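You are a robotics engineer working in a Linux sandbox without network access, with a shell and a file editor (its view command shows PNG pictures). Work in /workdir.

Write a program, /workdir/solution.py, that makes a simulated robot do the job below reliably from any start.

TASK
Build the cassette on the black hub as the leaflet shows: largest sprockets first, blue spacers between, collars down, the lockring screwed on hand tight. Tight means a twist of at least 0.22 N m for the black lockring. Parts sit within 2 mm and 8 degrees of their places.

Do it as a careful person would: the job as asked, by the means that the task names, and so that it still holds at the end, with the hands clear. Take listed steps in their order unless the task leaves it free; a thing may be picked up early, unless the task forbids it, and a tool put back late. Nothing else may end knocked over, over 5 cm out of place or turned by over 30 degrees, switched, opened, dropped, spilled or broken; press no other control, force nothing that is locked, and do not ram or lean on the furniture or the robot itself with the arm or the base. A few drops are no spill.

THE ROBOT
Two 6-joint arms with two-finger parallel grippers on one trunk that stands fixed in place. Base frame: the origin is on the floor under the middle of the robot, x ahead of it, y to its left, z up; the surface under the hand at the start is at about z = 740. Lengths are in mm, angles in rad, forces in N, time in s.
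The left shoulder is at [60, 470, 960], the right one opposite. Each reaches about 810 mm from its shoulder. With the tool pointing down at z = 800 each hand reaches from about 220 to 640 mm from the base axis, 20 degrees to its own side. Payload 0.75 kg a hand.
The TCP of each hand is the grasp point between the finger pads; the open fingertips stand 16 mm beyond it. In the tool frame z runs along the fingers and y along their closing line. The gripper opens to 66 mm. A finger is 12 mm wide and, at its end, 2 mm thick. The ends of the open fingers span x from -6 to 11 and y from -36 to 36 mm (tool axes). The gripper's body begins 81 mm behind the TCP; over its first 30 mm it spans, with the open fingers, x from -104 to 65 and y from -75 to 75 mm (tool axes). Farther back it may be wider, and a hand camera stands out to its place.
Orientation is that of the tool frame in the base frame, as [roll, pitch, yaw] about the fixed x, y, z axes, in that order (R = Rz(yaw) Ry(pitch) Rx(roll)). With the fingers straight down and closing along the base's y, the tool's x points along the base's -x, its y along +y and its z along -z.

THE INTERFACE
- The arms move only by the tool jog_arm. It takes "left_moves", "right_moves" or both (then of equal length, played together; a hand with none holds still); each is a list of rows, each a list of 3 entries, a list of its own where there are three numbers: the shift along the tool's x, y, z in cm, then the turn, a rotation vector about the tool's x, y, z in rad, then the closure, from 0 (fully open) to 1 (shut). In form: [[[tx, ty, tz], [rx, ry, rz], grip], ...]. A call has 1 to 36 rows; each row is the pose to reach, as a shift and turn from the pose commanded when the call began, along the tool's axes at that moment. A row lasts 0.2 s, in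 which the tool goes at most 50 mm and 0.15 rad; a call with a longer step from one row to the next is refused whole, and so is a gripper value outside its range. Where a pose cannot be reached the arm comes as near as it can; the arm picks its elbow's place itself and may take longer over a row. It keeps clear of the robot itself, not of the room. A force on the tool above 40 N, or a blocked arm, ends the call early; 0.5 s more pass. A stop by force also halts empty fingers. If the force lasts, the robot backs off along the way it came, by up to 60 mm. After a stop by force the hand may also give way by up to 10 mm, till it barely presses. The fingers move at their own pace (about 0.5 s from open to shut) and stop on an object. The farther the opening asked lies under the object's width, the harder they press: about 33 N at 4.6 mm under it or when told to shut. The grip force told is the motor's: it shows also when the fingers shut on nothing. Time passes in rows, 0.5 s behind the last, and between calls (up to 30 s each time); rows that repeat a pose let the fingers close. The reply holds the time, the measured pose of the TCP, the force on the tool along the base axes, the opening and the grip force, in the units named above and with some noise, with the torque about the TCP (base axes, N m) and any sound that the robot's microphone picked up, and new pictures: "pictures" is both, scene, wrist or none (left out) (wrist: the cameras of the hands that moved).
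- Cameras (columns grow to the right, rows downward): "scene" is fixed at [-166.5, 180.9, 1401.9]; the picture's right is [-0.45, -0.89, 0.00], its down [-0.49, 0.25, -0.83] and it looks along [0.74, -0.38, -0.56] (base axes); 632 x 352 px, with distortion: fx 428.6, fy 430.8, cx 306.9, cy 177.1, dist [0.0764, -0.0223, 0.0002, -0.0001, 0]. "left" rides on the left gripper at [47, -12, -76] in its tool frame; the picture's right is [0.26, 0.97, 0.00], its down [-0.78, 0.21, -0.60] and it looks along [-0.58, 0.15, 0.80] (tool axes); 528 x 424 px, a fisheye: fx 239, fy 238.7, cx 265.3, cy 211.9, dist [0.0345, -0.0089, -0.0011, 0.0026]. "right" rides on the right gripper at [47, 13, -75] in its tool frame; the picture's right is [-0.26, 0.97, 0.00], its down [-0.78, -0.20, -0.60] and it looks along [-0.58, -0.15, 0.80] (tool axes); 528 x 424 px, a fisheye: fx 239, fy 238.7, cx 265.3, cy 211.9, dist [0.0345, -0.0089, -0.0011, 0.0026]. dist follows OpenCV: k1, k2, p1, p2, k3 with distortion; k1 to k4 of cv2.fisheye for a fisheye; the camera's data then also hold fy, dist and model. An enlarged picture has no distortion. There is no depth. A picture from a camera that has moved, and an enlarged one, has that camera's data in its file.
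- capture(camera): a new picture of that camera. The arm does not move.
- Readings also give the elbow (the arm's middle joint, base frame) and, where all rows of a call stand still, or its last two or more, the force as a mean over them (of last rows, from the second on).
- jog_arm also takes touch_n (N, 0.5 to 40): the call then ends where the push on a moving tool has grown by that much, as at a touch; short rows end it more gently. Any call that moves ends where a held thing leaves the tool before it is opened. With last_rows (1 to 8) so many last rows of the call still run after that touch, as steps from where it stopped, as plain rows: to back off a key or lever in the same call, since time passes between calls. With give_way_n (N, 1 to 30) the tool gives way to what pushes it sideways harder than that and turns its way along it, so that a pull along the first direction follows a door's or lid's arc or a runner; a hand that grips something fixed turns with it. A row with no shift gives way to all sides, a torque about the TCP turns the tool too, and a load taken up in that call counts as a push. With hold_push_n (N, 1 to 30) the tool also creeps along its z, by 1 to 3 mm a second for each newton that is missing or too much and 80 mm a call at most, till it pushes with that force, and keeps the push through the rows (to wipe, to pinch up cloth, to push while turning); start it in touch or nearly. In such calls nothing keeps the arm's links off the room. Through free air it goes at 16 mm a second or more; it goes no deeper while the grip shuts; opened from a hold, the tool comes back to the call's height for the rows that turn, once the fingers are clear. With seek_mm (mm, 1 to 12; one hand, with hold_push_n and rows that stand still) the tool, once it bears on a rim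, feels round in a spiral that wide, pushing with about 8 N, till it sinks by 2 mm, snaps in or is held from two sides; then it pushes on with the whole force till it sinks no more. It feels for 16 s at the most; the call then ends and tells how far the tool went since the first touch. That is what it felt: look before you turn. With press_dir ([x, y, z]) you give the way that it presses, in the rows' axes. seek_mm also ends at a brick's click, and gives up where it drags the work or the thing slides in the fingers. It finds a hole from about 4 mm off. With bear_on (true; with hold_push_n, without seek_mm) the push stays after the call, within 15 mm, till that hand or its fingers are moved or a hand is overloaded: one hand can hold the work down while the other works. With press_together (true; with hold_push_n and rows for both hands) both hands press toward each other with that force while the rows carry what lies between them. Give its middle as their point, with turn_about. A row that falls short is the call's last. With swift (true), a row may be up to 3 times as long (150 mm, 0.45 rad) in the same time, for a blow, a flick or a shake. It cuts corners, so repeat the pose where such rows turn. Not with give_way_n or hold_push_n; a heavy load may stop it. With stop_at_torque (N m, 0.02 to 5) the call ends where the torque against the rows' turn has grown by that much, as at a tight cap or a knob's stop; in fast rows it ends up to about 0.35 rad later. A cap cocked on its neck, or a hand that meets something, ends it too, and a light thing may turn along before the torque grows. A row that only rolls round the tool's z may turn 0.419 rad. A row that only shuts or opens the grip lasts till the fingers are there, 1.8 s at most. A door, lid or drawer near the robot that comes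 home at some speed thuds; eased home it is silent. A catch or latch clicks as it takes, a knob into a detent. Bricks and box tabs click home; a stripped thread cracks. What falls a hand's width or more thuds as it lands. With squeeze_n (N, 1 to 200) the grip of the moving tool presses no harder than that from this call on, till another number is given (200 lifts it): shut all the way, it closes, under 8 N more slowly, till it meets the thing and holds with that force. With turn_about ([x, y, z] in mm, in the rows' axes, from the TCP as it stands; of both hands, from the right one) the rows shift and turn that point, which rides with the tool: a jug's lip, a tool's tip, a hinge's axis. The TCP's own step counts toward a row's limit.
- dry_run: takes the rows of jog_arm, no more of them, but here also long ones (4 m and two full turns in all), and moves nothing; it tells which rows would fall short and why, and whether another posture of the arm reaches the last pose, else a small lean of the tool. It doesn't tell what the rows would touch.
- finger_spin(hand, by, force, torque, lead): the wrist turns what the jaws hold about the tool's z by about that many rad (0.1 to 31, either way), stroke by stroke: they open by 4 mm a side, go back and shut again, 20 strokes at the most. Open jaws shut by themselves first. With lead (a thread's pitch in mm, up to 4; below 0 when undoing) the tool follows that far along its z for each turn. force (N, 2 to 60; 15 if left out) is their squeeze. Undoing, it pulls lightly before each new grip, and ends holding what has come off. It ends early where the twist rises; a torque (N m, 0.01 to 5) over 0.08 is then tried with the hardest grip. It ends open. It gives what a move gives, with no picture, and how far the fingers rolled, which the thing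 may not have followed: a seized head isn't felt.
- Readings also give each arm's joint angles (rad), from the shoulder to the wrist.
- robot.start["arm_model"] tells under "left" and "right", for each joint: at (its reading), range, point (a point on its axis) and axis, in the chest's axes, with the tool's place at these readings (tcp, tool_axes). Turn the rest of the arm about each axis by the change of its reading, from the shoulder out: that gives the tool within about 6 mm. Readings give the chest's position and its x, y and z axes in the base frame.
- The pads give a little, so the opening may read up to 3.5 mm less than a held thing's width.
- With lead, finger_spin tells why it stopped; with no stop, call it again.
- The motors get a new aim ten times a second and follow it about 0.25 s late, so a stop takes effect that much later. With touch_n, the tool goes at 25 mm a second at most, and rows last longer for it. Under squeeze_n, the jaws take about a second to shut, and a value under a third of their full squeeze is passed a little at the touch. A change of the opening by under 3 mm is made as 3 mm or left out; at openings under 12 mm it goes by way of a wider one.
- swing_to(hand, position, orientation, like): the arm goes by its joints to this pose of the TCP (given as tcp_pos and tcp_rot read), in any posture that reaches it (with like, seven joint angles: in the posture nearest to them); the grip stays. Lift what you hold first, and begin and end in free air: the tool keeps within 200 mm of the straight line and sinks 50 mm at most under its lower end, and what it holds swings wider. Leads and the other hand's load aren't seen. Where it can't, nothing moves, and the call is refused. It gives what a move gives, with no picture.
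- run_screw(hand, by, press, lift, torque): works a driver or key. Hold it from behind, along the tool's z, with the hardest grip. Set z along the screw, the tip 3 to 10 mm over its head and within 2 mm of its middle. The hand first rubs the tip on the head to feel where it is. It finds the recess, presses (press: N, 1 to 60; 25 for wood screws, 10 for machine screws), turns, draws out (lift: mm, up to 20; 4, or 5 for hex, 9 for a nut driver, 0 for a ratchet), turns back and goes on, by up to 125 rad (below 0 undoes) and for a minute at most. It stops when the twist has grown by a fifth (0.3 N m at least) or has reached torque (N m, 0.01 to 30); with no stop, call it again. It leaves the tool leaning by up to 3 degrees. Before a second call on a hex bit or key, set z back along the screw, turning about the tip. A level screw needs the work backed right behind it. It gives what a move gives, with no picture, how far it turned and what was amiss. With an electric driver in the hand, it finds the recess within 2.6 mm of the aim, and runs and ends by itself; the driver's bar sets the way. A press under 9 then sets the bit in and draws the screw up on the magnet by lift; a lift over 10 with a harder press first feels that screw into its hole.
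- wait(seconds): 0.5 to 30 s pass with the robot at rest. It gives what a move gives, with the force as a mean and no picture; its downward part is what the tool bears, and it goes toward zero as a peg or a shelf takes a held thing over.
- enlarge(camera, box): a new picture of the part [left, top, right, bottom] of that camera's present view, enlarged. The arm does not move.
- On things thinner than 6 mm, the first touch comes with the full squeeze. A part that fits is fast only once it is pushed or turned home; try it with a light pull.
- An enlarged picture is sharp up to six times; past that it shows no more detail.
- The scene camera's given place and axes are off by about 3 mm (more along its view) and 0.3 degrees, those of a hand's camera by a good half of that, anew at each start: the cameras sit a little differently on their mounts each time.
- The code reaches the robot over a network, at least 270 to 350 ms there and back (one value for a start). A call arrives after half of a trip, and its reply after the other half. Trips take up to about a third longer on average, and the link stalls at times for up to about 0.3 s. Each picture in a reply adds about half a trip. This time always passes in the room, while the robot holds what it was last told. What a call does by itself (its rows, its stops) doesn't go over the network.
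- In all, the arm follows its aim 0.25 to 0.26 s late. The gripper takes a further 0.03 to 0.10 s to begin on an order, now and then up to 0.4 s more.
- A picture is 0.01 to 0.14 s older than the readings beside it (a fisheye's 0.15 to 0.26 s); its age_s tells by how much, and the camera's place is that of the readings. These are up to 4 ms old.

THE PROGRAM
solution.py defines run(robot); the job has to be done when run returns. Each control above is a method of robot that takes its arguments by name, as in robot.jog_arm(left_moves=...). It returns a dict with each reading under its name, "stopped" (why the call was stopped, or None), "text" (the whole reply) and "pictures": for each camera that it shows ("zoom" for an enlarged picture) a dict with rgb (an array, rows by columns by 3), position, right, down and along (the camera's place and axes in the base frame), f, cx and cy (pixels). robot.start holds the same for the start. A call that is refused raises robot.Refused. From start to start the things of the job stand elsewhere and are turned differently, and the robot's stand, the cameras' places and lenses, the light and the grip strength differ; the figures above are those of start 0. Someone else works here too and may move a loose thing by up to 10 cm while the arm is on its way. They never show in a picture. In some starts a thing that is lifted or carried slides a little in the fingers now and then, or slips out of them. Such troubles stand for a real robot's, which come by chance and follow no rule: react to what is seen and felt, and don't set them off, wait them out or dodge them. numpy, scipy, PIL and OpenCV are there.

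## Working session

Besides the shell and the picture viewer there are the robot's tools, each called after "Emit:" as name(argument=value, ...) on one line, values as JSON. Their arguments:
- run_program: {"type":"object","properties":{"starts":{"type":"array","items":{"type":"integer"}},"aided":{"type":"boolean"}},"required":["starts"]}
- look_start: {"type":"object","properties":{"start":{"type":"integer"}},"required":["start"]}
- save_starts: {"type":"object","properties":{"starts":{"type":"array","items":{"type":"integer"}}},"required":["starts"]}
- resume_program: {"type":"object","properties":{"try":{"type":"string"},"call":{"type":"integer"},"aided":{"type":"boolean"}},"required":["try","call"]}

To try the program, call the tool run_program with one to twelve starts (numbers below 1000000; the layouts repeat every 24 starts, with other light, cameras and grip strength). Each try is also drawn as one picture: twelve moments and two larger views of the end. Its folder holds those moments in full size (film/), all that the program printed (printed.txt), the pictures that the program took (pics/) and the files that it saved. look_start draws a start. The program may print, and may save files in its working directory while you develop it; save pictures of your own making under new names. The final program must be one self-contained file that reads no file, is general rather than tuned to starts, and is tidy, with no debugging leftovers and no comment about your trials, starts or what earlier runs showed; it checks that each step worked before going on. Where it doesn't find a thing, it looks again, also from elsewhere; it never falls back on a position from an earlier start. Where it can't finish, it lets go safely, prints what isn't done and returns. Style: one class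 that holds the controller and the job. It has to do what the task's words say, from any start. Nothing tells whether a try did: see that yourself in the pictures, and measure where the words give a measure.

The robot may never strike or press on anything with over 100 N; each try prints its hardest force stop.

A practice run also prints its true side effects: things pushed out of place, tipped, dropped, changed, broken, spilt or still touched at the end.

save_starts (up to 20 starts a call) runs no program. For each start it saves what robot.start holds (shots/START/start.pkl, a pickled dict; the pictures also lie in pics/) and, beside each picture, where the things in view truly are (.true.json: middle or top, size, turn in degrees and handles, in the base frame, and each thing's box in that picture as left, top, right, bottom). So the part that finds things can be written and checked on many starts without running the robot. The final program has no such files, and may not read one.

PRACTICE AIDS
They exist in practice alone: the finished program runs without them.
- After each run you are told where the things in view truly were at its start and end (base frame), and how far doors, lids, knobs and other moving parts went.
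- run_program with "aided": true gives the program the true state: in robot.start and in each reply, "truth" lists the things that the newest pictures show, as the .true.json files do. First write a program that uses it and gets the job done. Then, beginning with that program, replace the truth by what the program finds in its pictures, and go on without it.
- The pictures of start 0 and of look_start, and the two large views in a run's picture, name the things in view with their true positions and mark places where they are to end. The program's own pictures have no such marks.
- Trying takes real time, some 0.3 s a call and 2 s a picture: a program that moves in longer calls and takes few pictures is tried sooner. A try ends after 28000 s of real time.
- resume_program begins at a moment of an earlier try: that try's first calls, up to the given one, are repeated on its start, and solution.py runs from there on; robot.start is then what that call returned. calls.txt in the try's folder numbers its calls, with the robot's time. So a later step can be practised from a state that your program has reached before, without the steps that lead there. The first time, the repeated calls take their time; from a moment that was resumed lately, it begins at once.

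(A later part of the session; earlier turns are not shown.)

```bash
cd /workdir && ls && wc -l src/* && cat build.py && cat src/a_head.py src/b_geom.py src/c_cam.py
```

```text
a.txt
b.txt
build.py
core.py
dev.txt
err0.py
err1.py
fit0.py
fitg.py
geo.py
hubs.py
lay.py
lib.py
lib0.py
m.py
mont.py
pics
pl.py
runs
shots
show.py
solution.py
src
start0
t1.py
t2.py
t3.py
tab.py
unw.py
v
x1.py
x2.py
x3.py
x4.py
x5.py
x6.py
   16 src/a_head.py
  172 src/b_geom.py
   95 src/c_cam.py
  114 src/d_bench.py
   70 src/e_parts.py
  127 src/e_shape.py
   87 src/f_fit.py
  280 src/m_job.py
  204 src/n_job.py
   46 src/z_dev.py
 1211 total
import glob,sys
parts=sorted(glob.glob('/workdir/src/[a-y]_*.py'))
core=''.join(open(p).read() for p in parts)
open('/workdir/core.py','w').write(core)
if len(sys.argv)>1:
    open('/workdir/solution.py','w').write(core+''.join(open(p).read() for p in sys.argv[1:] if p!='final'))
"""Builds the cassette on the black hub.

The hand cameras first survey the bench, which also calibrates both arms.  Each part is then found, gripped,
measured in the fingers, lined up with the splines of the freehub by sight, slid on and checked.  The lockring
is screwed on last.  Lengths are in mm and angles in rad; poses are 4 x 4 matrices.
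"""
from types import SimpleNamespace as Record

import cv2
import numpy as np
from scipy.ndimage import map_coordinates
from scipy.spatial.transform import Rotation

DEG = np.pi / 180
UP = np.array([0.0, 0.0, 1.0])
TABLE_Z = 740.0


# ---------------------------------------------------------------- poses and least squares

def pose(R=None, p=(0, 0, 0)):
    T = np.eye(4)
    if R is not None:
        T[:3, :3] = R
    T[:3, 3] = p
    return T


def shift(x, y, z):
    return pose(p=(x, y, z))


def turn(vector):
    return pose(cv2.Rodrigues(np.array(vector, float))[0])


def turn_z(angle):
    c, s = np.cos(angle), np.sin(angle)
    return np.array([[c, -s, 0, 0], [s, c, 0, 0], [0, 0, 1, 0], [0, 0, 0, 1]])


def turn_y(angle):
    c, s = np.cos(angle), np.sin(angle)
    return np.array([[c, 0, s, 0], [0, 1, 0, 0], [-s, 0, c, 0], [0, 0, 0, 1]])


def inverse(T):
    return pose(T[:3, :3].T, -T[:3, :3].T @ T[:3, 3])


def carry(T, points):
    return np.asarray(points, float) @ T[:3, :3].T + T[:3, 3]


def rotvec(T):
    return Rotation.from_matrix(T[:3, :3]).as_rotvec()


def nudged(T, x):
    """T shifted by x[:3] and turned by x[3:6] in its own axes."""
    return T @ pose(turn(x[3:6])[:3, :3], x[:3])


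def blend(A, B, share):
    return pose(A[:3, :3] @ turn(share * rotvec(inverse(A) @ B))[:3, :3], A[:3, 3] + share * (B[:3, 3] - A[:3, 3]))


def unit(v):
    v = np.asarray(v, float)
    return v / np.maximum(np.linalg.norm(v, axis=-1, keepdims=True), 1e-9)


def level(angle):
    return np.stack([np.cos(angle), np.sin(angle), np.zeros_like(angle)], -1)


def wrap(angle, period=2 * np.pi):
    return (angle + period / 2) % period - period / 2


def solve(residual, x, spread, scale, rounds=3):
    """Robust Gauss-Newton fit.  x has a prior of zero with the given spread; residuals over scale count less."""
    x = np.array(x, float)
    free = np.flatnonzero(spread)
    steps = np.eye(len(x))[free] * spread
    for _ in range(rounds):
        r = residual(x)
        J = np.array([residual(x + 1e-3 * step) - r for step in steps]).T * 1e3
        dx = np.zeros(len(free))
        for _ in range(3):
            weight = 1 / (scale ** 2 + (r + J @ dx) ** 2)
            H = J.T @ (J * weight[:, None]) + np.eye(len(free))
            dx = -np.linalg.solve(H, J.T @ (weight * r) + x[free] / spread[free])
        x += dx @ steps
    return x


# ---------------------------------------------------------------- arms

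SIDE = {"left": -1, "right": 1}
UPPER_ARM = np.array([59.5, 0.0, 300.0])
FOREARM = 300.0
HAND = 199.7
JOINT_RANGE = np.array([[-3.05, 3.05], [-1.81, 1.22], [0.2, 3.1], [-3.05, 3.05], [-1.83, 2.19], [-3.05, 3.05]])
# Errors of an arm: joint zeros (6), bending under weight (2), base pose (6) and camera mount (6).
ERROR_MEAN = np.r_[np.zeros(6), 0.02 * DEG, 0.12 * DEG, np.zeros(12)]
ERROR_SPREAD = np.r_[np.array([1, 1, 1, 2.5, 2.5, 2.5, 0.03, 0.08]) * DEG, [5] * 3, [0.3 * DEG] * 3,
                     [1.5] * 3, [0.2 * DEG] * 3]


def shoulder(hand):
    return np.array([60.0, -470.0 * SIDE[hand], 960.0])


def links(hand, q):
    """The poses of the elbow, the wrist and the tool."""
    s = SIDE[hand]
    elbow = pose(p=shoulder(hand)) @ turn_z(s * q[0]) @ turn_y(q[1]) @ pose(p=UPPER_ARM)
    wrist = elbow @ turn_y(q[2]) @ shift(0, 0, FOREARM)
    return elbow, wrist, wrist @ turn_z(s * q[3]) @ turn_y(q[4]) @ turn_z(s * q[5]) @ shift(0, 0, HAND)


def forward(hand, q):
    return links(hand, q)[2]


def joints_for(hand, T):
    """The joint angles, elbow up and wrist bent down, that put the tool at T; None if it is too far."""
    s = SIDE[hand]
    w = T[:3, 3] - HAND * T[:3, 2] - shoulder(hand)
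    upper, offset = np.linalg.norm(UPPER_ARM), np.arctan2(UPPER_ARM[0], UPPER_ARM[2])
    cosine = (w @ w - upper ** 2 - FOREARM ** 2) / (2 * upper * FOREARM)
    if abs(cosine) > 1:
        return None
    bend, heading = np.arccos(cosine), np.arctan2(w[1], w[0])
    lean = np.arctan2(np.hypot(w[0], w[1]), w[2]) - np.arctan2(FOREARM * np.sin(bend), upper + FOREARM * cosine)
    M = (turn_z(heading) @ turn_y(lean + bend)).T @ pose(T[:3, :3])
    return np.array([s * heading, lean - offset, bend + offset, s * np.arctan2(M[1, 2], M[0, 2]),
                     np.arccos(np.clip(M[2, 2], -1, 1)), s * np.arctan2(M[2, 1], -M[2, 0])])


def joint_margin(q):
    """How far the arm is from a joint's end, from full stretch and from a straight wrist."""
    if q is None:
        return -1.0
    return min((q - JOINT_RANGE[:, 0]).min(), (JOINT_RANGE[:, 1] - q).min(), q[4] - 0.1)


def weight_torques(hand, q, load=0.0):
    """The torque of the arm's weight and of a load (kg) at the shoulder and the elbow (N m)."""
    elbow, wrist, tool = links(hand, q)
    out = level(SIDE[hand] * q[0]) / 1000
    e, w, h, t = (np.vstack([elbow[:3, 3], wrist[:3, 3], carry(tool, [(0, 0, -110), (0, 0, 40)])]) - shoulder(hand)) @ out
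    return 9.81 * np.array([0.4 * e + 0.35 * (e + w) + 0.9 * h + load * t, 0.35 * (w - e) + 0.9 * (h - e) + load * (t - e)])


def joint_errors(hand, q, errors):
    return errors[:6] + np.r_[0, errors[6:8] * weight_torques(hand, q), 0, 0, 0]


def base_error(hand, errors):
    return nudged(pose(p=shoulder(hand)), errors[8:14]) @ pose(p=-shoulder(hand))


def true_tool(hand, q, errors):
    return base_error(hand, errors) @ forward(hand, q + joint_errors(hand, q, errors))


def true_joints(hand, T, errors):
    """The readings at which the tool is truly at T."""
    q = joints_for(hand, inverse(base_error(hand, errors)) @ T)
    return None if q is None else q - joint_errors(hand, q, errors)


def true_camera(view, errors):
    return true_tool(view.hand, view.q, errors) @ nudged(view.mount, errors[14:20])


def read_joints(hand, reply):
    """The joint readings, refined by the finer reading of the tool's pose."""
    q = np.delete(reply[hand + "_joint angles"], 2)
    goal = pose(Rotation.from_euler("xyz", reply[hand + "_tcp_rot"]).as_matrix(), reply[hand + "_tcp_pos"])

    def residual(x):
        off = inverse(goal) @ forward(hand, q + x)
        return np.r_[off[:3, 3] / 0.15, rotvec(off) / 0.0007] / 10

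    return q + solve(residual, np.zeros(6), np.full(6, 0.001), 0.1, rounds=1)


# ---------------------------------------------------------------- pictures

def picture_pose(picture):
    axes = np.array([picture["right"], picture["down"], picture["along"]], float).T
    return pose(Rotation.from_matrix(axes).as_matrix(), picture["position"])


def make_view(picture, hand, q, balance=None):
    """A hand camera's picture with its lens data, and its colours in units of the bench's grey."""
    rgb = cv2.GaussianBlur(np.asarray(picture["rgb"], np.float32), (0, 0), 0.7 if "dist" in picture else 1.0)
    if balance is None:
        top = rgb.max(2)
        plain = (rgb.sum(2) > 150) & (top - rgb.min(2) < 0.3 * top) & (top < 245)
        balance = np.median(rgb[plain], 0) if plain.sum() > 500 else np.full(3, 128, np.float32)
    T = picture_pose(picture)
    return Record(hand=hand, q=q, mount=inverse(forward(hand, q)) @ T, T=T, rgb=rgb / balance, balance=balance,
                  focal=np.array([picture["f"], picture.get("fy", picture["f"])]),
                  centre=np.array([picture["cx"], picture["cy"]]), fisheye=picture.get("dist"))


def fisheye_radius(angle, k):
    a2 = angle ** 2
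    return angle * (1 + a2 * (k[0] + a2 * (k[1] + a2 * (k[2] + a2 * k[3]))))


def project(view, points, T=None):
    T = view.T if T is None else T
    c = (np.asarray(points, float) - T[:3, 3]) @ T[:3, :3]
    if view.fisheye is None:
        scale = 1 / np.maximum(c[..., 2], 1e-3)
    else:
        r = np.maximum(np.hypot(c[..., 0], c[..., 1]), 1e-9)
        scale = fisheye_radius(np.minimum(np.arctan2(r, c[..., 2]), 1.5), view.fisheye) / r
    return c[..., :2] * scale[..., None] * view.focal + view.centre


def sample(image, pixels, fill=0.0):
    where = [pixels[..., 1], pixels[..., 0]]
    if image.ndim == 2:
        return map_coordinates(image, where, order=1, cval=fill)
    return np.stack([map_coordinates(image[..., c], where, order=1, cval=fill) for c in range(image.shape[2])], -1)


def plane_image(view, T, half, step):
    """The picture as it would be painted on the x-y plane of T, for +-half mm about its origin."""
    ticks = np.arange(-round(half / step), round(half / step) + 1) * step
    x, y = np.meshgrid(ticks, ticks)
    pixels = project(view, carry(T, np.stack([x, y, np.zeros_like(x)], -1))).astype(np.float32)
    return cv2.remap(view.rgb, pixels[..., 0], pixels[..., 1], cv2.INTER_LINEAR)


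def tint(rgb, colour):
    """About 1 where the colour is seen and about 0 on anything grey, whatever the brightness."""
    r, g, b = np.moveaxis(rgb, -1, 0)
    total = r + g + b + 0.12
    if colour == "wood":
        return np.minimum(r - b, 4 * (g - b)) / total / 0.25
    if colour == "blue":
        return (b - r) / total / 0.2
    return (r - 2 * g + b) / total / 0.5


def edge_normals(view, points, tangents):
    """Pixels of edge points, and the unit normals there: to the right of the tangent, seen from the camera."""
    pixels = project(view, points)
    along = unit(project(view, points + 0.2 * tangents) - pixels)
    return pixels, np.stack([-along[:, 1], along[:, 0]], -1)


def peaks(strength, offsets, allowed, reach):
    """The best allowed peak in each row, near ones preferred: its offset and its strength."""
    inner = strength[:, 1:-1]
    is_peak = (inner >= strength[:, :-2]) & (inner >= strength[:, 2:]) & allowed[:, 1:-1]
    k = 1 + np.argmax(np.where(is_peak, inner * (1 - 0.4 * (offsets[1:-1] / reach) ** 2), 0), 1)
    rows = np.arange(len(k))
    before, at, after = strength[rows, k - 1], strength[rows, k], strength[rows, k + 1]
    fine = 0.5 * (before - after) / np.minimum(before - 2 * at + after, -1e-6)
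    return offsets[k] + (offsets[1] - offsets[0]) * np.clip(fine, -1, 1), at * is_peak[rows, k - 1]


def colour_edges(view, points, tangents, colour, reach):
    """Where a coloured thing ends against the bright bench, within reach pixels of these outline points."""
    pixels, normals = edge_normals(view, points, tangents)
    offsets = np.arange(-reach - 4, reach + 4.01, 0.5)
    rgb = sample(view.rgb, pixels[:, None] + normals[:, None] * offsets[:, None])
    cue = tint(rgb, colour)
    allowed = (cue[:, 2:-14] > 0.45) & (np.abs(cue[:, 14:-2]) < 0.4) & (rgb[:, 16:].mean(-1) > 0.3)
    offset, strength = peaks(cue[:, 6:-10] - cue[:, 10:-6], offsets[8:-8], allowed, reach)
    return Record(pixels=pixels + normals * offset[:, None], normals=normals, seen=strength > 0.25)


def edge_misses(view, points, edges, T=None):
    return ((project(view, points, T) - edges.pixels) * edges.normals).sum(1)[edges.seen]
```

```bash
cd /workdir && cat src/d_bench.py src/e_parts.py
```

```text
# ---------------------------------------------------------------- the boards and the hub's foot on the bench

SLABS = {"board": Record(length=236.6, width=144.2, height=4.5, colour="wood"),
         "holder": Record(length=210.7, width=100.5, height=3.6, colour="wood"),
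         "foot": Record(length=118.3, width=88.0, height=3.5, colour="blue")}


def slab_pose(place):
    return shift(place[0], place[1], TABLE_Z) @ turn_z(place[2])


def slab_outline(slab, eye):
    """Points and tangents of a slab's outline as seen from eye, in the slab's own frame."""
    points, tangents = [], []
    for k in range(4):
        out, along = level(k * np.pi / 2), level((k + 1) * np.pi / 2)
        depth, span = (slab.length, slab.width) if k % 2 == 0 else (slab.width, slab.length)
        t = np.linspace(-0.46, 0.46, 20)[:, None] * span
        points.append(out * depth / 2 + along * t + UP * slab.height * (eye @ out < depth / 2))
        tangents.append(np.tile(along, (len(t), 1)))
    return np.vstack(points), np.vstack(tangents)


def slab_edges(view, name, place, reach):
    T = slab_pose(place)
    points, tangents = slab_outline(SLABS[name], carry(inverse(T), view.T[:3, 3]))
    edges = colour_edges(view, carry(T, points), tangents @ T[:3, :3].T, SLABS[name].colour, reach)
    edges.points = points
    return edges


def rectangle_match(evidence, slab, step):
    """For each pixel of a map, the best score and heading of the slab lying there with a free rim around it."""
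    ticks = np.arange(-round(0.7 * slab.length / step), round(0.7 * slab.length / step) + 1) * step
    x, y = np.meshgrid(ticks, ticks)
    best, heading = np.full(evidence.shape, -9, np.float32), np.zeros(evidence.shape)
    for angle in np.arange(-180, 0, 4) * DEG:
        u, v = x * np.cos(angle) + y * np.sin(angle), y * np.cos(angle) - x * np.sin(angle)
        outside = np.maximum(np.abs(u) - slab.length / 2, np.abs(v) - slab.width / 2)
        inner, rim = outside < -3, (outside > 3) & (outside < 18)
        kernel = inner / inner.sum() - 0.5 * rim / rim.sum()
        score = cv2.filter2D(evidence, -1, kernel.astype(np.float32), borderType=cv2.BORDER_CONSTANT)
        heading[score > best] = angle
        best = np.maximum(best, score)
    return best, heading


def find_slabs(views):
    """Rough places (x, y, heading) of the slabs that these views show, by name."""
    half, step = 500, 4.0
    centre = shift(450, -100, TABLE_Z + 4)
    maps = [plane_image(view, centre, half, step) for view in views]
    grey = [(m.mean(-1) > 0.45) & (np.abs(tint(m, "wood")) < 0.3) for m in maps]
    evidence = {colour: np.clip(sum((tint(m, colour) > 0.45) * (m.mean(-1) > 0.08) - 0.7 * g
                                    for m, g in zip(maps, grey)), -0.7, 1).astype(np.float32)
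                for colour in ("wood", "blue")}
    ticks = np.arange(len(maps[0])) * step - half
    x, y = np.meshgrid(ticks + centre[0, 3], ticks + centre[1, 3])
    found = {}
    for name, slab in SLABS.items():
        score, heading = rectangle_match(evidence[slab.colour], slab, step)
        for other in found.values():
            distance = np.hypot(x - other[0], y - other[1])
            score[(distance < 150) if slab.colour == "wood" else (distance > 400)] = -9
        k = np.unravel_index(np.argmax(score), score.shape)
        if score[k] > 0.45:
            found[name] = np.array([x[k], y[k], heading[k]])
    return found


def align_view(view, places):
    """Turns a view whose direction is some degrees off till the slabs cover their colours."""
    grid = np.array([(u, v, 0) for u in np.linspace(-0.46, 0.46, 12) for v in np.linspace(-0.45, 0.45, 7)])
    grey = (view.rgb.mean(-1) > 0.45) & (np.abs(tint(view.rgb, "wood")) < 0.3)
    layers = [(cv2.GaussianBlur((tint(view.rgb, SLABS[name].colour) > 0.45) - grey.astype(np.float32), (0, 0), 2),
               carry(slab_pose(place), grid * (SLABS[name].length, SLABS[name].width, 0)))
              for name, place in places.items()]
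    tries = [view.T @ turn(np.array([a, b, c]) * DEG)
             for a in np.arange(-9, 9.1, 1.5) for b in np.arange(-9, 9.1, 1.5) for c in np.arange(-6, 6.1, 2)]
    view.T = max(tries, key=lambda T: sum(sample(image, project(view, points, T)).sum() for image, points in layers))


def adjust_bench(views, places, errors, reaches):
    """Fits the arms' errors and the slabs' places to the outlines in all views; returns the outline points seen."""
    names, hands = list(places), sorted({view.hand for view in views})
    size = len(ERROR_MEAN)
    start = np.array([places[name] for name in names])
    spread = np.r_[np.tile(ERROR_SPREAD, len(hands)), np.tile([60, 60, 0.3], len(names))]
    x = np.r_[np.concatenate([errors[hand] - ERROR_MEAN for hand in hands]), np.zeros(start.size)]

    def unpack(x):
        return ({hand: ERROR_MEAN + x[k * size:(k + 1) * size] for k, hand in enumerate(hands)},
                dict(zip(names, start + x[len(hands) * size:].reshape(-1, 3))))

    def residual(x):
        arm_errors, slab_places = unpack(x)
        misses = []
        for view, found in zip(views, measured):
            T = true_camera(view, arm_errors[view.hand])
            misses += [edge_misses(view, carry(slab_pose(slab_places[name]), edges.points), edges, T)
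                       for name, edges in found.items()]
        return np.concatenate(misses)

    for reach in reaches:
        measured = [{name: slab_edges(view, name, places[name], reach) for name in names} for view in views]
        x = solve(residual, x, spread, 0.4 + reach / 5, rounds=1)
        for known, fitted in zip((errors, places), unpack(x)):
            known.update(fitted)
        for view in views:
            view.T = true_camera(view, errors[view.hand])
    return [{name: int((np.abs(edge_misses(view, carry(slab_pose(places[name]), edges.points), edges)) < 1).sum())
             for name, edges in found.items()} for view, found in zip(views, measured)]


# ---------------------------------------------------------------- the parts, in the leaflet's order

def tip_radius(teeth):
    return 6.35 / np.sin(np.pi / teeth) + 1.4


def standing(name, teeth, height, slot, phase, grip):
    """A sprocket in the holder; slot is the place of its middle along the holder, grip the fingertips' radius."""
    radius = tip_radius(teeth)
    return Record(name=name, kind="sprocket", teeth=teeth, radius=radius, height=height, grip=grip, hand="left",
                  slab="holder", home=shift(slot, 0, 6.5 + radius) @ turn_y(np.pi / 2) @ turn_z(phase * DEG))


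def lying(name, kind, teeth, radius, height, peg, level):
    return Record(name=name, kind=kind, teeth=teeth, radius=radius, height=height, hand="right",
                  slab="board", home=shift(peg[0], peg[1], level))


def cassette_parts():
    """Each part's frame lies in its middle, with z toward the lockring; seat is that middle's level on the hub."""
    parts = [standing("sprocket cluster", 30, 10.44, 41, 0, 26),
             lying("first spacer", "spacer", 0, 20.75, 2.52, (-85, -42), 20.3),
             standing("21-tooth sprocket", 21, 1.8, -40, 2.6, 26),
             lying("second spacer", "spacer", 0, 20.75, 2.52, (0, 42), 20.3),
             standing("19-tooth sprocket", 19, 1.8, 80, 2.6, 25),
             lying("third spacer", "spacer", 0, 20.75, 2.52, (85, -42), 20.3),
             standing("17-tooth sprocket", 17, 1.8, -80, 2.6, 24),
             standing("15-tooth sprocket", 15, 4.3, 0, -2, 23),
             lying("13-tooth sprocket", "sprocket", 13, tip_radius(13), 4.3, (-85, 42), 21.1),
             lying("11-tooth sprocket", "sprocket", 11, tip_radius(11), 4.3, (0, -42), 21.1),
             lying("lockring", "lockring", 0, 19.5, 14.0, (85, 42), 14.0)]
    level = -36.0
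    for part in parts:
        part.seat, level = level + part.height / 2, level + part.height
        part.state, part.pose, part.mass = "loose", None, 0.3 if part.teeth == 30 else 0.002 * part.teeth
    return parts


# ---------------------------------------------------------------- room to move

HAND_BALLS = np.array([[0, y, -85, 22] for y in (-58, -29, 0, 29, 58)]
                      + [[54, 0, -80, 25], [-60, 0, -122, 24], [-95, 0, -117, 30]]
                      + [[-3, 0, z, 38] for z in (-120, -160, -200)], float)
FINGER_TIPS = [len(HAND_BALLS) + k for k in (0, 1, 3, 4)]


def arm_balls(hand, q, errors, opening):
    """Balls (x, y, z, radius) that cover the forearm, the gripper and the fingers."""
    T = true_tool(hand, q, errors)
    elbow, wrist = links(hand, q)[0][:3, 3], carry(T, (0, 0, -HAND))
    fingers = [[x, side * (opening / 2 + y), z, r] for side in (-1, 1)
               for x, y, z, r in ((2, 1, 11, 6), (0, 6, -8, 13), (0, 14, -40, 26))]
    balls = np.vstack([HAND_BALLS, fingers])
    forearm = [[*(elbow + share * (wrist - elbow)), 38] for share in np.linspace(0, 0.85, 6)]
    return np.vstack([np.c_[carry(T, balls[:, :3]), balls[:, 3]], forearm])


def part_balls(part, T):
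    rim = carry(T, (part.radius - 6) * level(np.linspace(0, 2 * np.pi, 20, endpoint=False)))
    return np.c_[rim, np.full(len(rim), max(6, part.height / 2 + 2))]


def clearance(balls, others):
    """The least gap between these balls and the others, the bench and the zone where the leaflet leans."""
    x, y, z, r = balls.T
    gaps = np.linalg.norm(balls[:, None, :3] - others[:, :3], axis=-1) - others[:, 3] - r[:, None]
    leaflet = np.maximum.reduce([0.9 * (600 - x) + 0.42 * (z - TABLE_Z), z - 1010, -300 - y]) - r
    return min(gaps.min(), (z - r).min() - TABLE_Z - 10, leaflet.min())
```

```bash
cd /workdir && cat src/e_shape.py src/f_fit.py src/z_dev.py x4.py
```

```text
# ---------------------------------------------------------------- outlines of the hub and the parts

G = {'tooth': [2.0, 2.0, 0.06, -1.37, -2.97, -3.65, -3.78], 'bore': [16.2, 17.38, 10.32], 'rim': [13.85, 15.3], 'rib': [17.25, 2.64, 15.97, 1.48, 1.25],
     'cap': [6.99, 3.02, 8.47, 1.44], 'w30': [24.09, 39.62, 7.11, 51.73], 'w21': [24.06, 33.54, 7.12], 'h19': [27.26, 5.68], 'h17': [25.25, 3.64],
     'spacer': [18.03, 20.4, 2.7], 'collar': [20.38], 'plate': [1.81, 4.21, 10.44], 'lock': [10.98, 19.05, 7.36, 15.0]}


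def edge_points(a, b, face, other, spacing):
    """Outline points spread along the straight edges from a to b."""
    rows = []
    for a, b, face, other in zip(*np.broadcast_arrays(a, b, face, other)):
        count = max(1, int(np.linalg.norm(b - a) / spacing))
        rows += [[a + (b - a) * (k + 0.5) / count, unit(b - a), face, other] for k in range(count)]
    return np.array(rows)


def wall(radii, angles, levels, spacing=2.0, hollow=False):
    """The edges of a wall on a closed polygon; levels lists (z, +1 or -1) for its top and bottom edges."""
    corners = np.asarray(radii, float)[..., None] * level(np.asarray(angles, float))
    return loop(corners, levels, spacing, hollow)


def loop(corners, levels, spacing, hollow):
    ends = np.roll(corners, -1, 0)
    out = np.cross(unit(ends - corners), -UP if hollow else UP)
    return np.vstack([edge_points(corners + z * UP, ends + z * UP, out, side * UP, spacing) for z, side in levels])


def circle(radius, levels, hollow=False, count=60):
    return wall(radius / np.cos(np.pi / count), np.arange(count) * 2 * np.pi / count, levels, 99, hollow)


def repeated(outline, count):
    return np.vstack([outline @ turn_z(k * 2 * np.pi / count)[:3, :3].T for k in range(count)])


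def teeth_outline(teeth, levels):
    shares = np.array([0.0, 0.07, 0.14, 0.23, 0.32, 0.41, 0.5])
    shares, heights = np.r_[-shares[:0:-1], shares[1:-1]], np.r_[G['tooth'][:0:-1], G['tooth'][1:-1]]
    angles = (np.arange(teeth)[:, None] + 0.5 + shares).ravel() * 2 * np.pi / teeth
    return wall(np.tile(heights, teeth) + 6.35 / np.sin(np.pi / teeth), angles, levels, 9)


def bore_outline(levels):
    inner, outer, half = G['bore']
    angles = np.array([-half, 0, half, half, 20, 40 - half])
    return wall(np.tile([outer] * 3 + [inner] * 3, 9), (np.arange(9)[:, None] * 40 + angles).ravel() * DEG, levels, 1.3, True)


def window_outline(inner, outer, spoke, levels):
    angles = np.linspace(spoke, 40 - spoke, 5) * DEG
    return repeated(wall([outer] * 5 + [inner] * 5, np.r_[angles, angles[::-1]], levels, 3.5, True), 9)


def hole_outline(centre, radius, levels):
    return repeated(loop(radius * level(np.arange(12) * np.pi / 6) + (centre, 0, 0), levels, 9, True), 9)


def sprocket_outlines(teeth, side=1):
    """The nine-fold features of a sprocket, and its teeth, as they show from above (side 1) or below (-1)."""
    plate, tall, stack = G['plate']
    if teeth == 30:
        inner, small, spoke, wide = G['w30']
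        top, bottom = (stack / 2, 1), (-stack / 2, -1)
        face = [top, (stack / 2 - plate, -1)] if side > 0 else [bottom, (plate - stack / 2, 1)]
        rims = [teeth_outline(30, [(plate - stack / 2, 1), bottom])]
        if side > 0:
            rims += [teeth_outline(27, [(plate / 2, 1)]), teeth_outline(24, [top])]
        return np.vstack([bore_outline([top, bottom]), window_outline(inner, small if side > 0 else wide, spoke, face)]), np.vstack(rims)
    if teeth <= 15:
        top = tall / 2
        nine = [bore_outline([(top, 1), (-top, -1)])]
        if side < 0:
            nine.append(circle(G['collar'][0], [(-top, -1)]))
        return np.vstack(nine), teeth_outline(teeth, [(top, 1), (top - plate, -1)])
    both = [(plate / 2, 1), (-plate / 2, -1)]
    holes = window_outline(*G['w21'], both) if teeth == 21 else hole_outline(*G['h%d' % teeth], both)
    return np.vstack([bore_outline(both), holes]), teeth_outline(teeth, both)


def spacer_outline():
    inner, outer, height = G['spacer']
    both = [(height / 2, 1), (-height / 2, -1)]
    return np.vstack([circle(inner, both, True), circle(outer, both)])


def lockring_outline():
    inner, outer, head, thread = G['lock']
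    return np.vstack([circle(inner, [(7, 1)], True), circle(outer, [(7, 1), (7 - head, -1)])])


def part_outline(part, side=1):
    if part.kind == "sprocket":
        return np.vstack(sprocket_outlines(part.teeth, side))
    return spacer_outline() if part.kind == "spacer" else lockring_outline()


def hub_outlines():
    """The round features of the freehub and its ribs; the origin is the middle of its top, a rib lies on x."""
    cap_top, cap_z, cap_rim, cap_low = G['cap']
    radius, half, start, narrow, drop = G['rib']
    rounds = [circle(G['rim'][0], [(0, 1)], True), circle(G['rim'][1], [(0, 1)]), circle(cap_top, [(cap_z, 1)], count=36),
              circle(cap_rim, [(cap_low, 1)], count=36)]
    out, side = np.array([1.0, 0, 0]), np.array([0, 1.0, 0])
    ribs = [edge_points([[radius, -half, -drop]], [[radius, half, -drop]], out, UP, 1.3)]
    for s in (-1, 1):
        ribs += [edge_points([[start, s * narrow, 0]], [[radius, s * half, -drop]], UP, s * side, 1.0),
                 edge_points([[radius, s * half, -drop]], [[radius, s * half, -12]], out, s * side, 2.5)]
    return np.vstack(rounds), repeated(np.vstack(ribs), 9)


def finger_corners(T, opening):
    """The corners of each finger."""
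    return [carry(T, [[x, side * (opening / 2 + y), z] for x, y, z in (
        (-3, 0, 16), (7, 0, 16), (-3, 2, 16), (7, 2, 16), (-28, 4, -45), (28, 4, -45), (-28, 28, -42), (28, 28, -42))])
        for side in (-1, 1)]


def mask_fingers(view, fingers):
    free = np.ones(view.rgb.shape[:2], np.float32)
    for corners in fingers:
        if carry(inverse(view.T), corners)[:, 2].min() > 5:
            cv2.fillConvexPoly(free, cv2.convexHull(np.round(project(view, corners)).astype(np.int32)), 0)
    view.free = cv2.erode(free, np.ones((11, 11)), borderValue=0)
    view.covers, view.maps = [], None


# ---------------------------------------------------------------- finding a known outline in a picture
# An outline is an array of edge points, each with its place, its tangent and the normals of its two faces.

def edge_maps(view):
    """For eight directions, how clearly an edge of that direction shows at each pixel of the halved picture."""
    small = cv2.resize(view.rgb, None, fx=0.5, fy=0.5, interpolation=cv2.INTER_AREA)
    gx, gy = (cv2.Sobel(np.sqrt(small + 0.05), -1, *order) for order in ((1, 0), (0, 1)))
    strength = [np.linalg.norm(np.cos(a) * gx + np.sin(a) * gy, axis=-1) for a in np.arange(8) * np.pi / 8]
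    clear = [np.maximum(strength[k] - strength[(k + 4) % 8], 0) for k in range(8)]
    floor = 0.05 + 2 * np.median(strength[0])
    maps = [(c / (c + floor)).astype(np.float32) for c in clear]
    return np.array([cv2.GaussianBlur(m, (0, 0), 0.8) - cv2.GaussianBlur(m, (0, 0), 5) for m in maps])


def in_sight(view, outline, T):
    """Those points of the outline at T that face the camera, lie in the picture and are not covered."""
    sight = unit(carry(inverse(T), view.T[:3, 3]) - outline[:, 0])
    outline = outline[np.einsum("nij,nj->ni", outline[:, 2:], sight).max(1) > 0.1]
    points = carry(T, outline[:, 0])
    free = sample(view.free, project(view, points)) > 0.99
    for cover in view.covers:
        eye, local = carry(inverse(cover.T), view.T[:3, 3]), carry(inverse(cover.T), points)
        for z in (-cover.height / 2, cover.height / 2):
            share = (z - eye[2]) / (local[:, 2] - eye[2])
            radius = np.linalg.norm((eye + share[:, None] * (local - eye))[:, :2], axis=1)
            free &= (share > 1) | (radius < cover.inner) | (radius > cover.outer)
    return outline[free]


def match(view, outline, poses, reach):
    """The best of these poses, each shifted across the line of sight by up to reach mm."""
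    if view.maps is None:
        view.maps = edge_maps(view)
    distance = np.linalg.norm(poses[0][:3, 3] - view.T[:3, 3])
    span = int(reach * view.focal[0] / distance / 2) + 1
    padded = np.pad(view.maps, ((0, 0), (span, span + 1), (span, span + 1)))
    windows = np.lib.stride_tricks.sliding_window_view(padded, (2 * span + 1,) * 2, (1, 2))
    best = (-np.inf, poses[0], (0, 0))
    for T in poses:
        seen = in_sight(view, outline, T)
        pixels, normals = edge_normals(view, carry(T, seen[:, 0]), seen[:, 1] @ T[:3, :3].T)
        column, row = (pixels / 2 + 0.25).astype(int).T
        direction = np.round(np.arctan2(normals[:, 1], normals[:, 0]) * 8 / np.pi).astype(int) % 8
        score = windows[direction, row, column].sum(0) / (len(seen) + 0.1 * len(outline))
        if score.max() > best[0]:
            best = (score.max(), T, np.array(np.unravel_index(score.argmax(), score.shape))[::-1] - span)
    _, T, offset = best
    across = view.T[:3, :2].T
    slope = project(view, T[:3, 3] + across) - project(view, T[:3, 3])
    return pose(p=np.linalg.solve(slope.T, 2.0 * np.array(offset)) @ across) @ T


def outline_edges(view, outline, T, reach):
    """The edges in the picture that lie within reach pixels of the outline at T."""
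    seen = in_sight(view, outline, T)
    pixels, normals = edge_normals(view, carry(T, seen[:, 0]), seen[:, 1] @ T[:3, :3].T)
    offsets = np.arange(-reach - 1.5, reach + 1.51, 0.5)
    line, along = pixels[:, None] + normals[:, None] * offsets[:, None], normals[:, None, ::-1] * (1, -1)
    left, right = sample(view.rgb, line - along), sample(view.rgb, line + along)
    rgb = (left + right) / 2
    strength = np.linalg.norm(rgb[:, 4:] - rgb[:, :-4], axis=-1)
    straight = np.linalg.norm(left - right, axis=-1)[:, 2:-2] < 0.6 * strength
    offset, peak = peaks(strength, offsets[2:-2], straight, reach)
    return Record(points=seen[:, 0], pixels=pixels + normals * offset[:, None], normals=normals, seen=peak > 0.035)


def refine(views, outline, T, spread, reaches=(4, 2.5, 1.5), prior=None):
    """Fits the outline's pose to the edges; returns it with the share of the outline that was confirmed."""
    prior = T if prior is None else prior
    x = np.r_[(inverse(prior) @ T)[:3, 3], rotvec(inverse(prior) @ T)]
    for reach in reaches:
        found = [outline_edges(view, outline, nudged(prior, x), reach) for view in views]

        def residual(x):
            return np.concatenate([edge_misses(view, carry(nudged(prior, x), edges.points), edges)
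                                   for view, edges in zip(views, found)])

        x = solve(residual, x, np.array(spread, float), 0.3 + reach / 4, rounds=2)
    count = sum(len(edges.points) for edges in found)
    return nudged(prior, x), (np.abs(residual(x)) < 0.8).sum() / (count + 0.1 * len(outline) * len(views))


def deeper(view, T, steps):
    """T moved along the line of sight by each of these distances."""
    return [pose(p=step * unit(T[:3, 3] - view.T[:3, 3])) @ T for step in steps]


import pickle, traceback, time
np.set_printoptions(linewidth=200, suppress=True, precision=2)
LOG = []
OUT = open('dev.txt', 'w')
def say(*a):
    print(*[round(float(x), 2) if isinstance(x, (float, np.floating)) else x for x in a], file=OUT, flush=True)
class Spy:
    def __init__(self, robot):
        self._r = robot; self.start = robot.start; self.Refused = robot.Refused; self.n = 0
    def __getattr__(self, name):
        def call(**k):
            r = getattr(self._r, name)(**k); self.n += 1
            LOG.append((name, k, {a: b for a, b in r.items() if a not in ('text', 'pictures')}))
            if r.get('stopped') or any('reach' in a for a in r): say('call', self.n, name, 'STOP', r.get('stopped'), [(a, r[a]) for a in r if 'reach' in a])
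            return r
        return call
VIEWS = []
T0 = time.time()
def mark(job, name):
    say('##', name, 'call', job.robot.n, 't', job.reply.get('t'), 'real', int(time.time() - T0))
    state = {k: v for k, v in vars(job).items() if k != 'robot' and not callable(v)}
    state['reply'] = {k: v for k, v in job.reply.items() if k != 'pictures'}
    state['arms'] = {h: Record(**vars(a)) for h, a in job.arms.items()}
    for a in state['arms'].values():
        if hasattr(a, 'lens'): a.lens = Record(**{**vars(a.lens), 'rgb': np.zeros(a.lens.rgb.shape, bool)[..., :1], 'free': None, 'maps': None})
    pickle.dump(state, open('state_%d.pkl' % job.robot.n, 'wb'))
def dev(job_steps, resume=None):
    def run(robot):
        if resume:
            job = CassetteJob.__new__(CassetteJob); vars(job).update(pickle.load(open('/workdir/runs/%s/state_%d.pkl' % resume, 'rb')))
            job.robot = Spy(robot); job.robot.n = resume[1]
        else:
            job = CassetteJob(Spy(robot))
        def placed(v, _f=job.placed):
            v = _f(v); d = {k: x for k, x in vars(v).items() if k not in ('free', 'maps')}; d['rgb'] = np.clip(v.rgb * v.balance + 0.5, 0, 255).astype('u1'); d['call'] = job.robot.n
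            d['tools'] = {h: job.tool(h) for h in SIDE}; d['open'] = {h: job.reply[h + '_opening'] for h in SIDE}
            VIEWS.append(d); return v
        job.placed = placed
        try:
            job_steps(job)
        except Exception:
            print(traceback.format_exc()[-1500:])
        pickle.dump(dict(log=LOG, views=VIEWS, errors=job.errors, places=job.places), open('log.pkl', 'wb'))
    return run
def steps(j):
    for p, d in zip(j.parts, cassette_parts()): p.mass = d.mass
    _c = j.creep
    def creep(hand, goal):
        _c(hand, goal); say('     c', j.tool(hand)[:3, 3] - true_tool(hand, goal, j.errors[hand])[:3, 3], (j.arms[hand].q - goal) / DEG)
    j.creep = creep
    for part in j.parts[:4]:
        hand = part.hand; other = 'right' if hand == 'left' else 'left'
        if part.state == 'fitted': continue
        if part.state == 'loose':
            j.travel(other, j.park_joints(other))
            j.pick(part); j.bring(part); mark(j, 'brought ' + part.name)
        j.line_up(part)
        ok = j.enter(part)
        j.measure_held(part, 2)
        if not ok: return
        j.lower(part, {30: -32, 21: -12, 0: part.seat}[part.teeth], 1.2)
        j.measure_held(part, 2)
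        j.let_go(part)
        j.check_seat(part); mark(j, 'done ' + part.name)
run = dev(steps, ('020_start0', 64))
```

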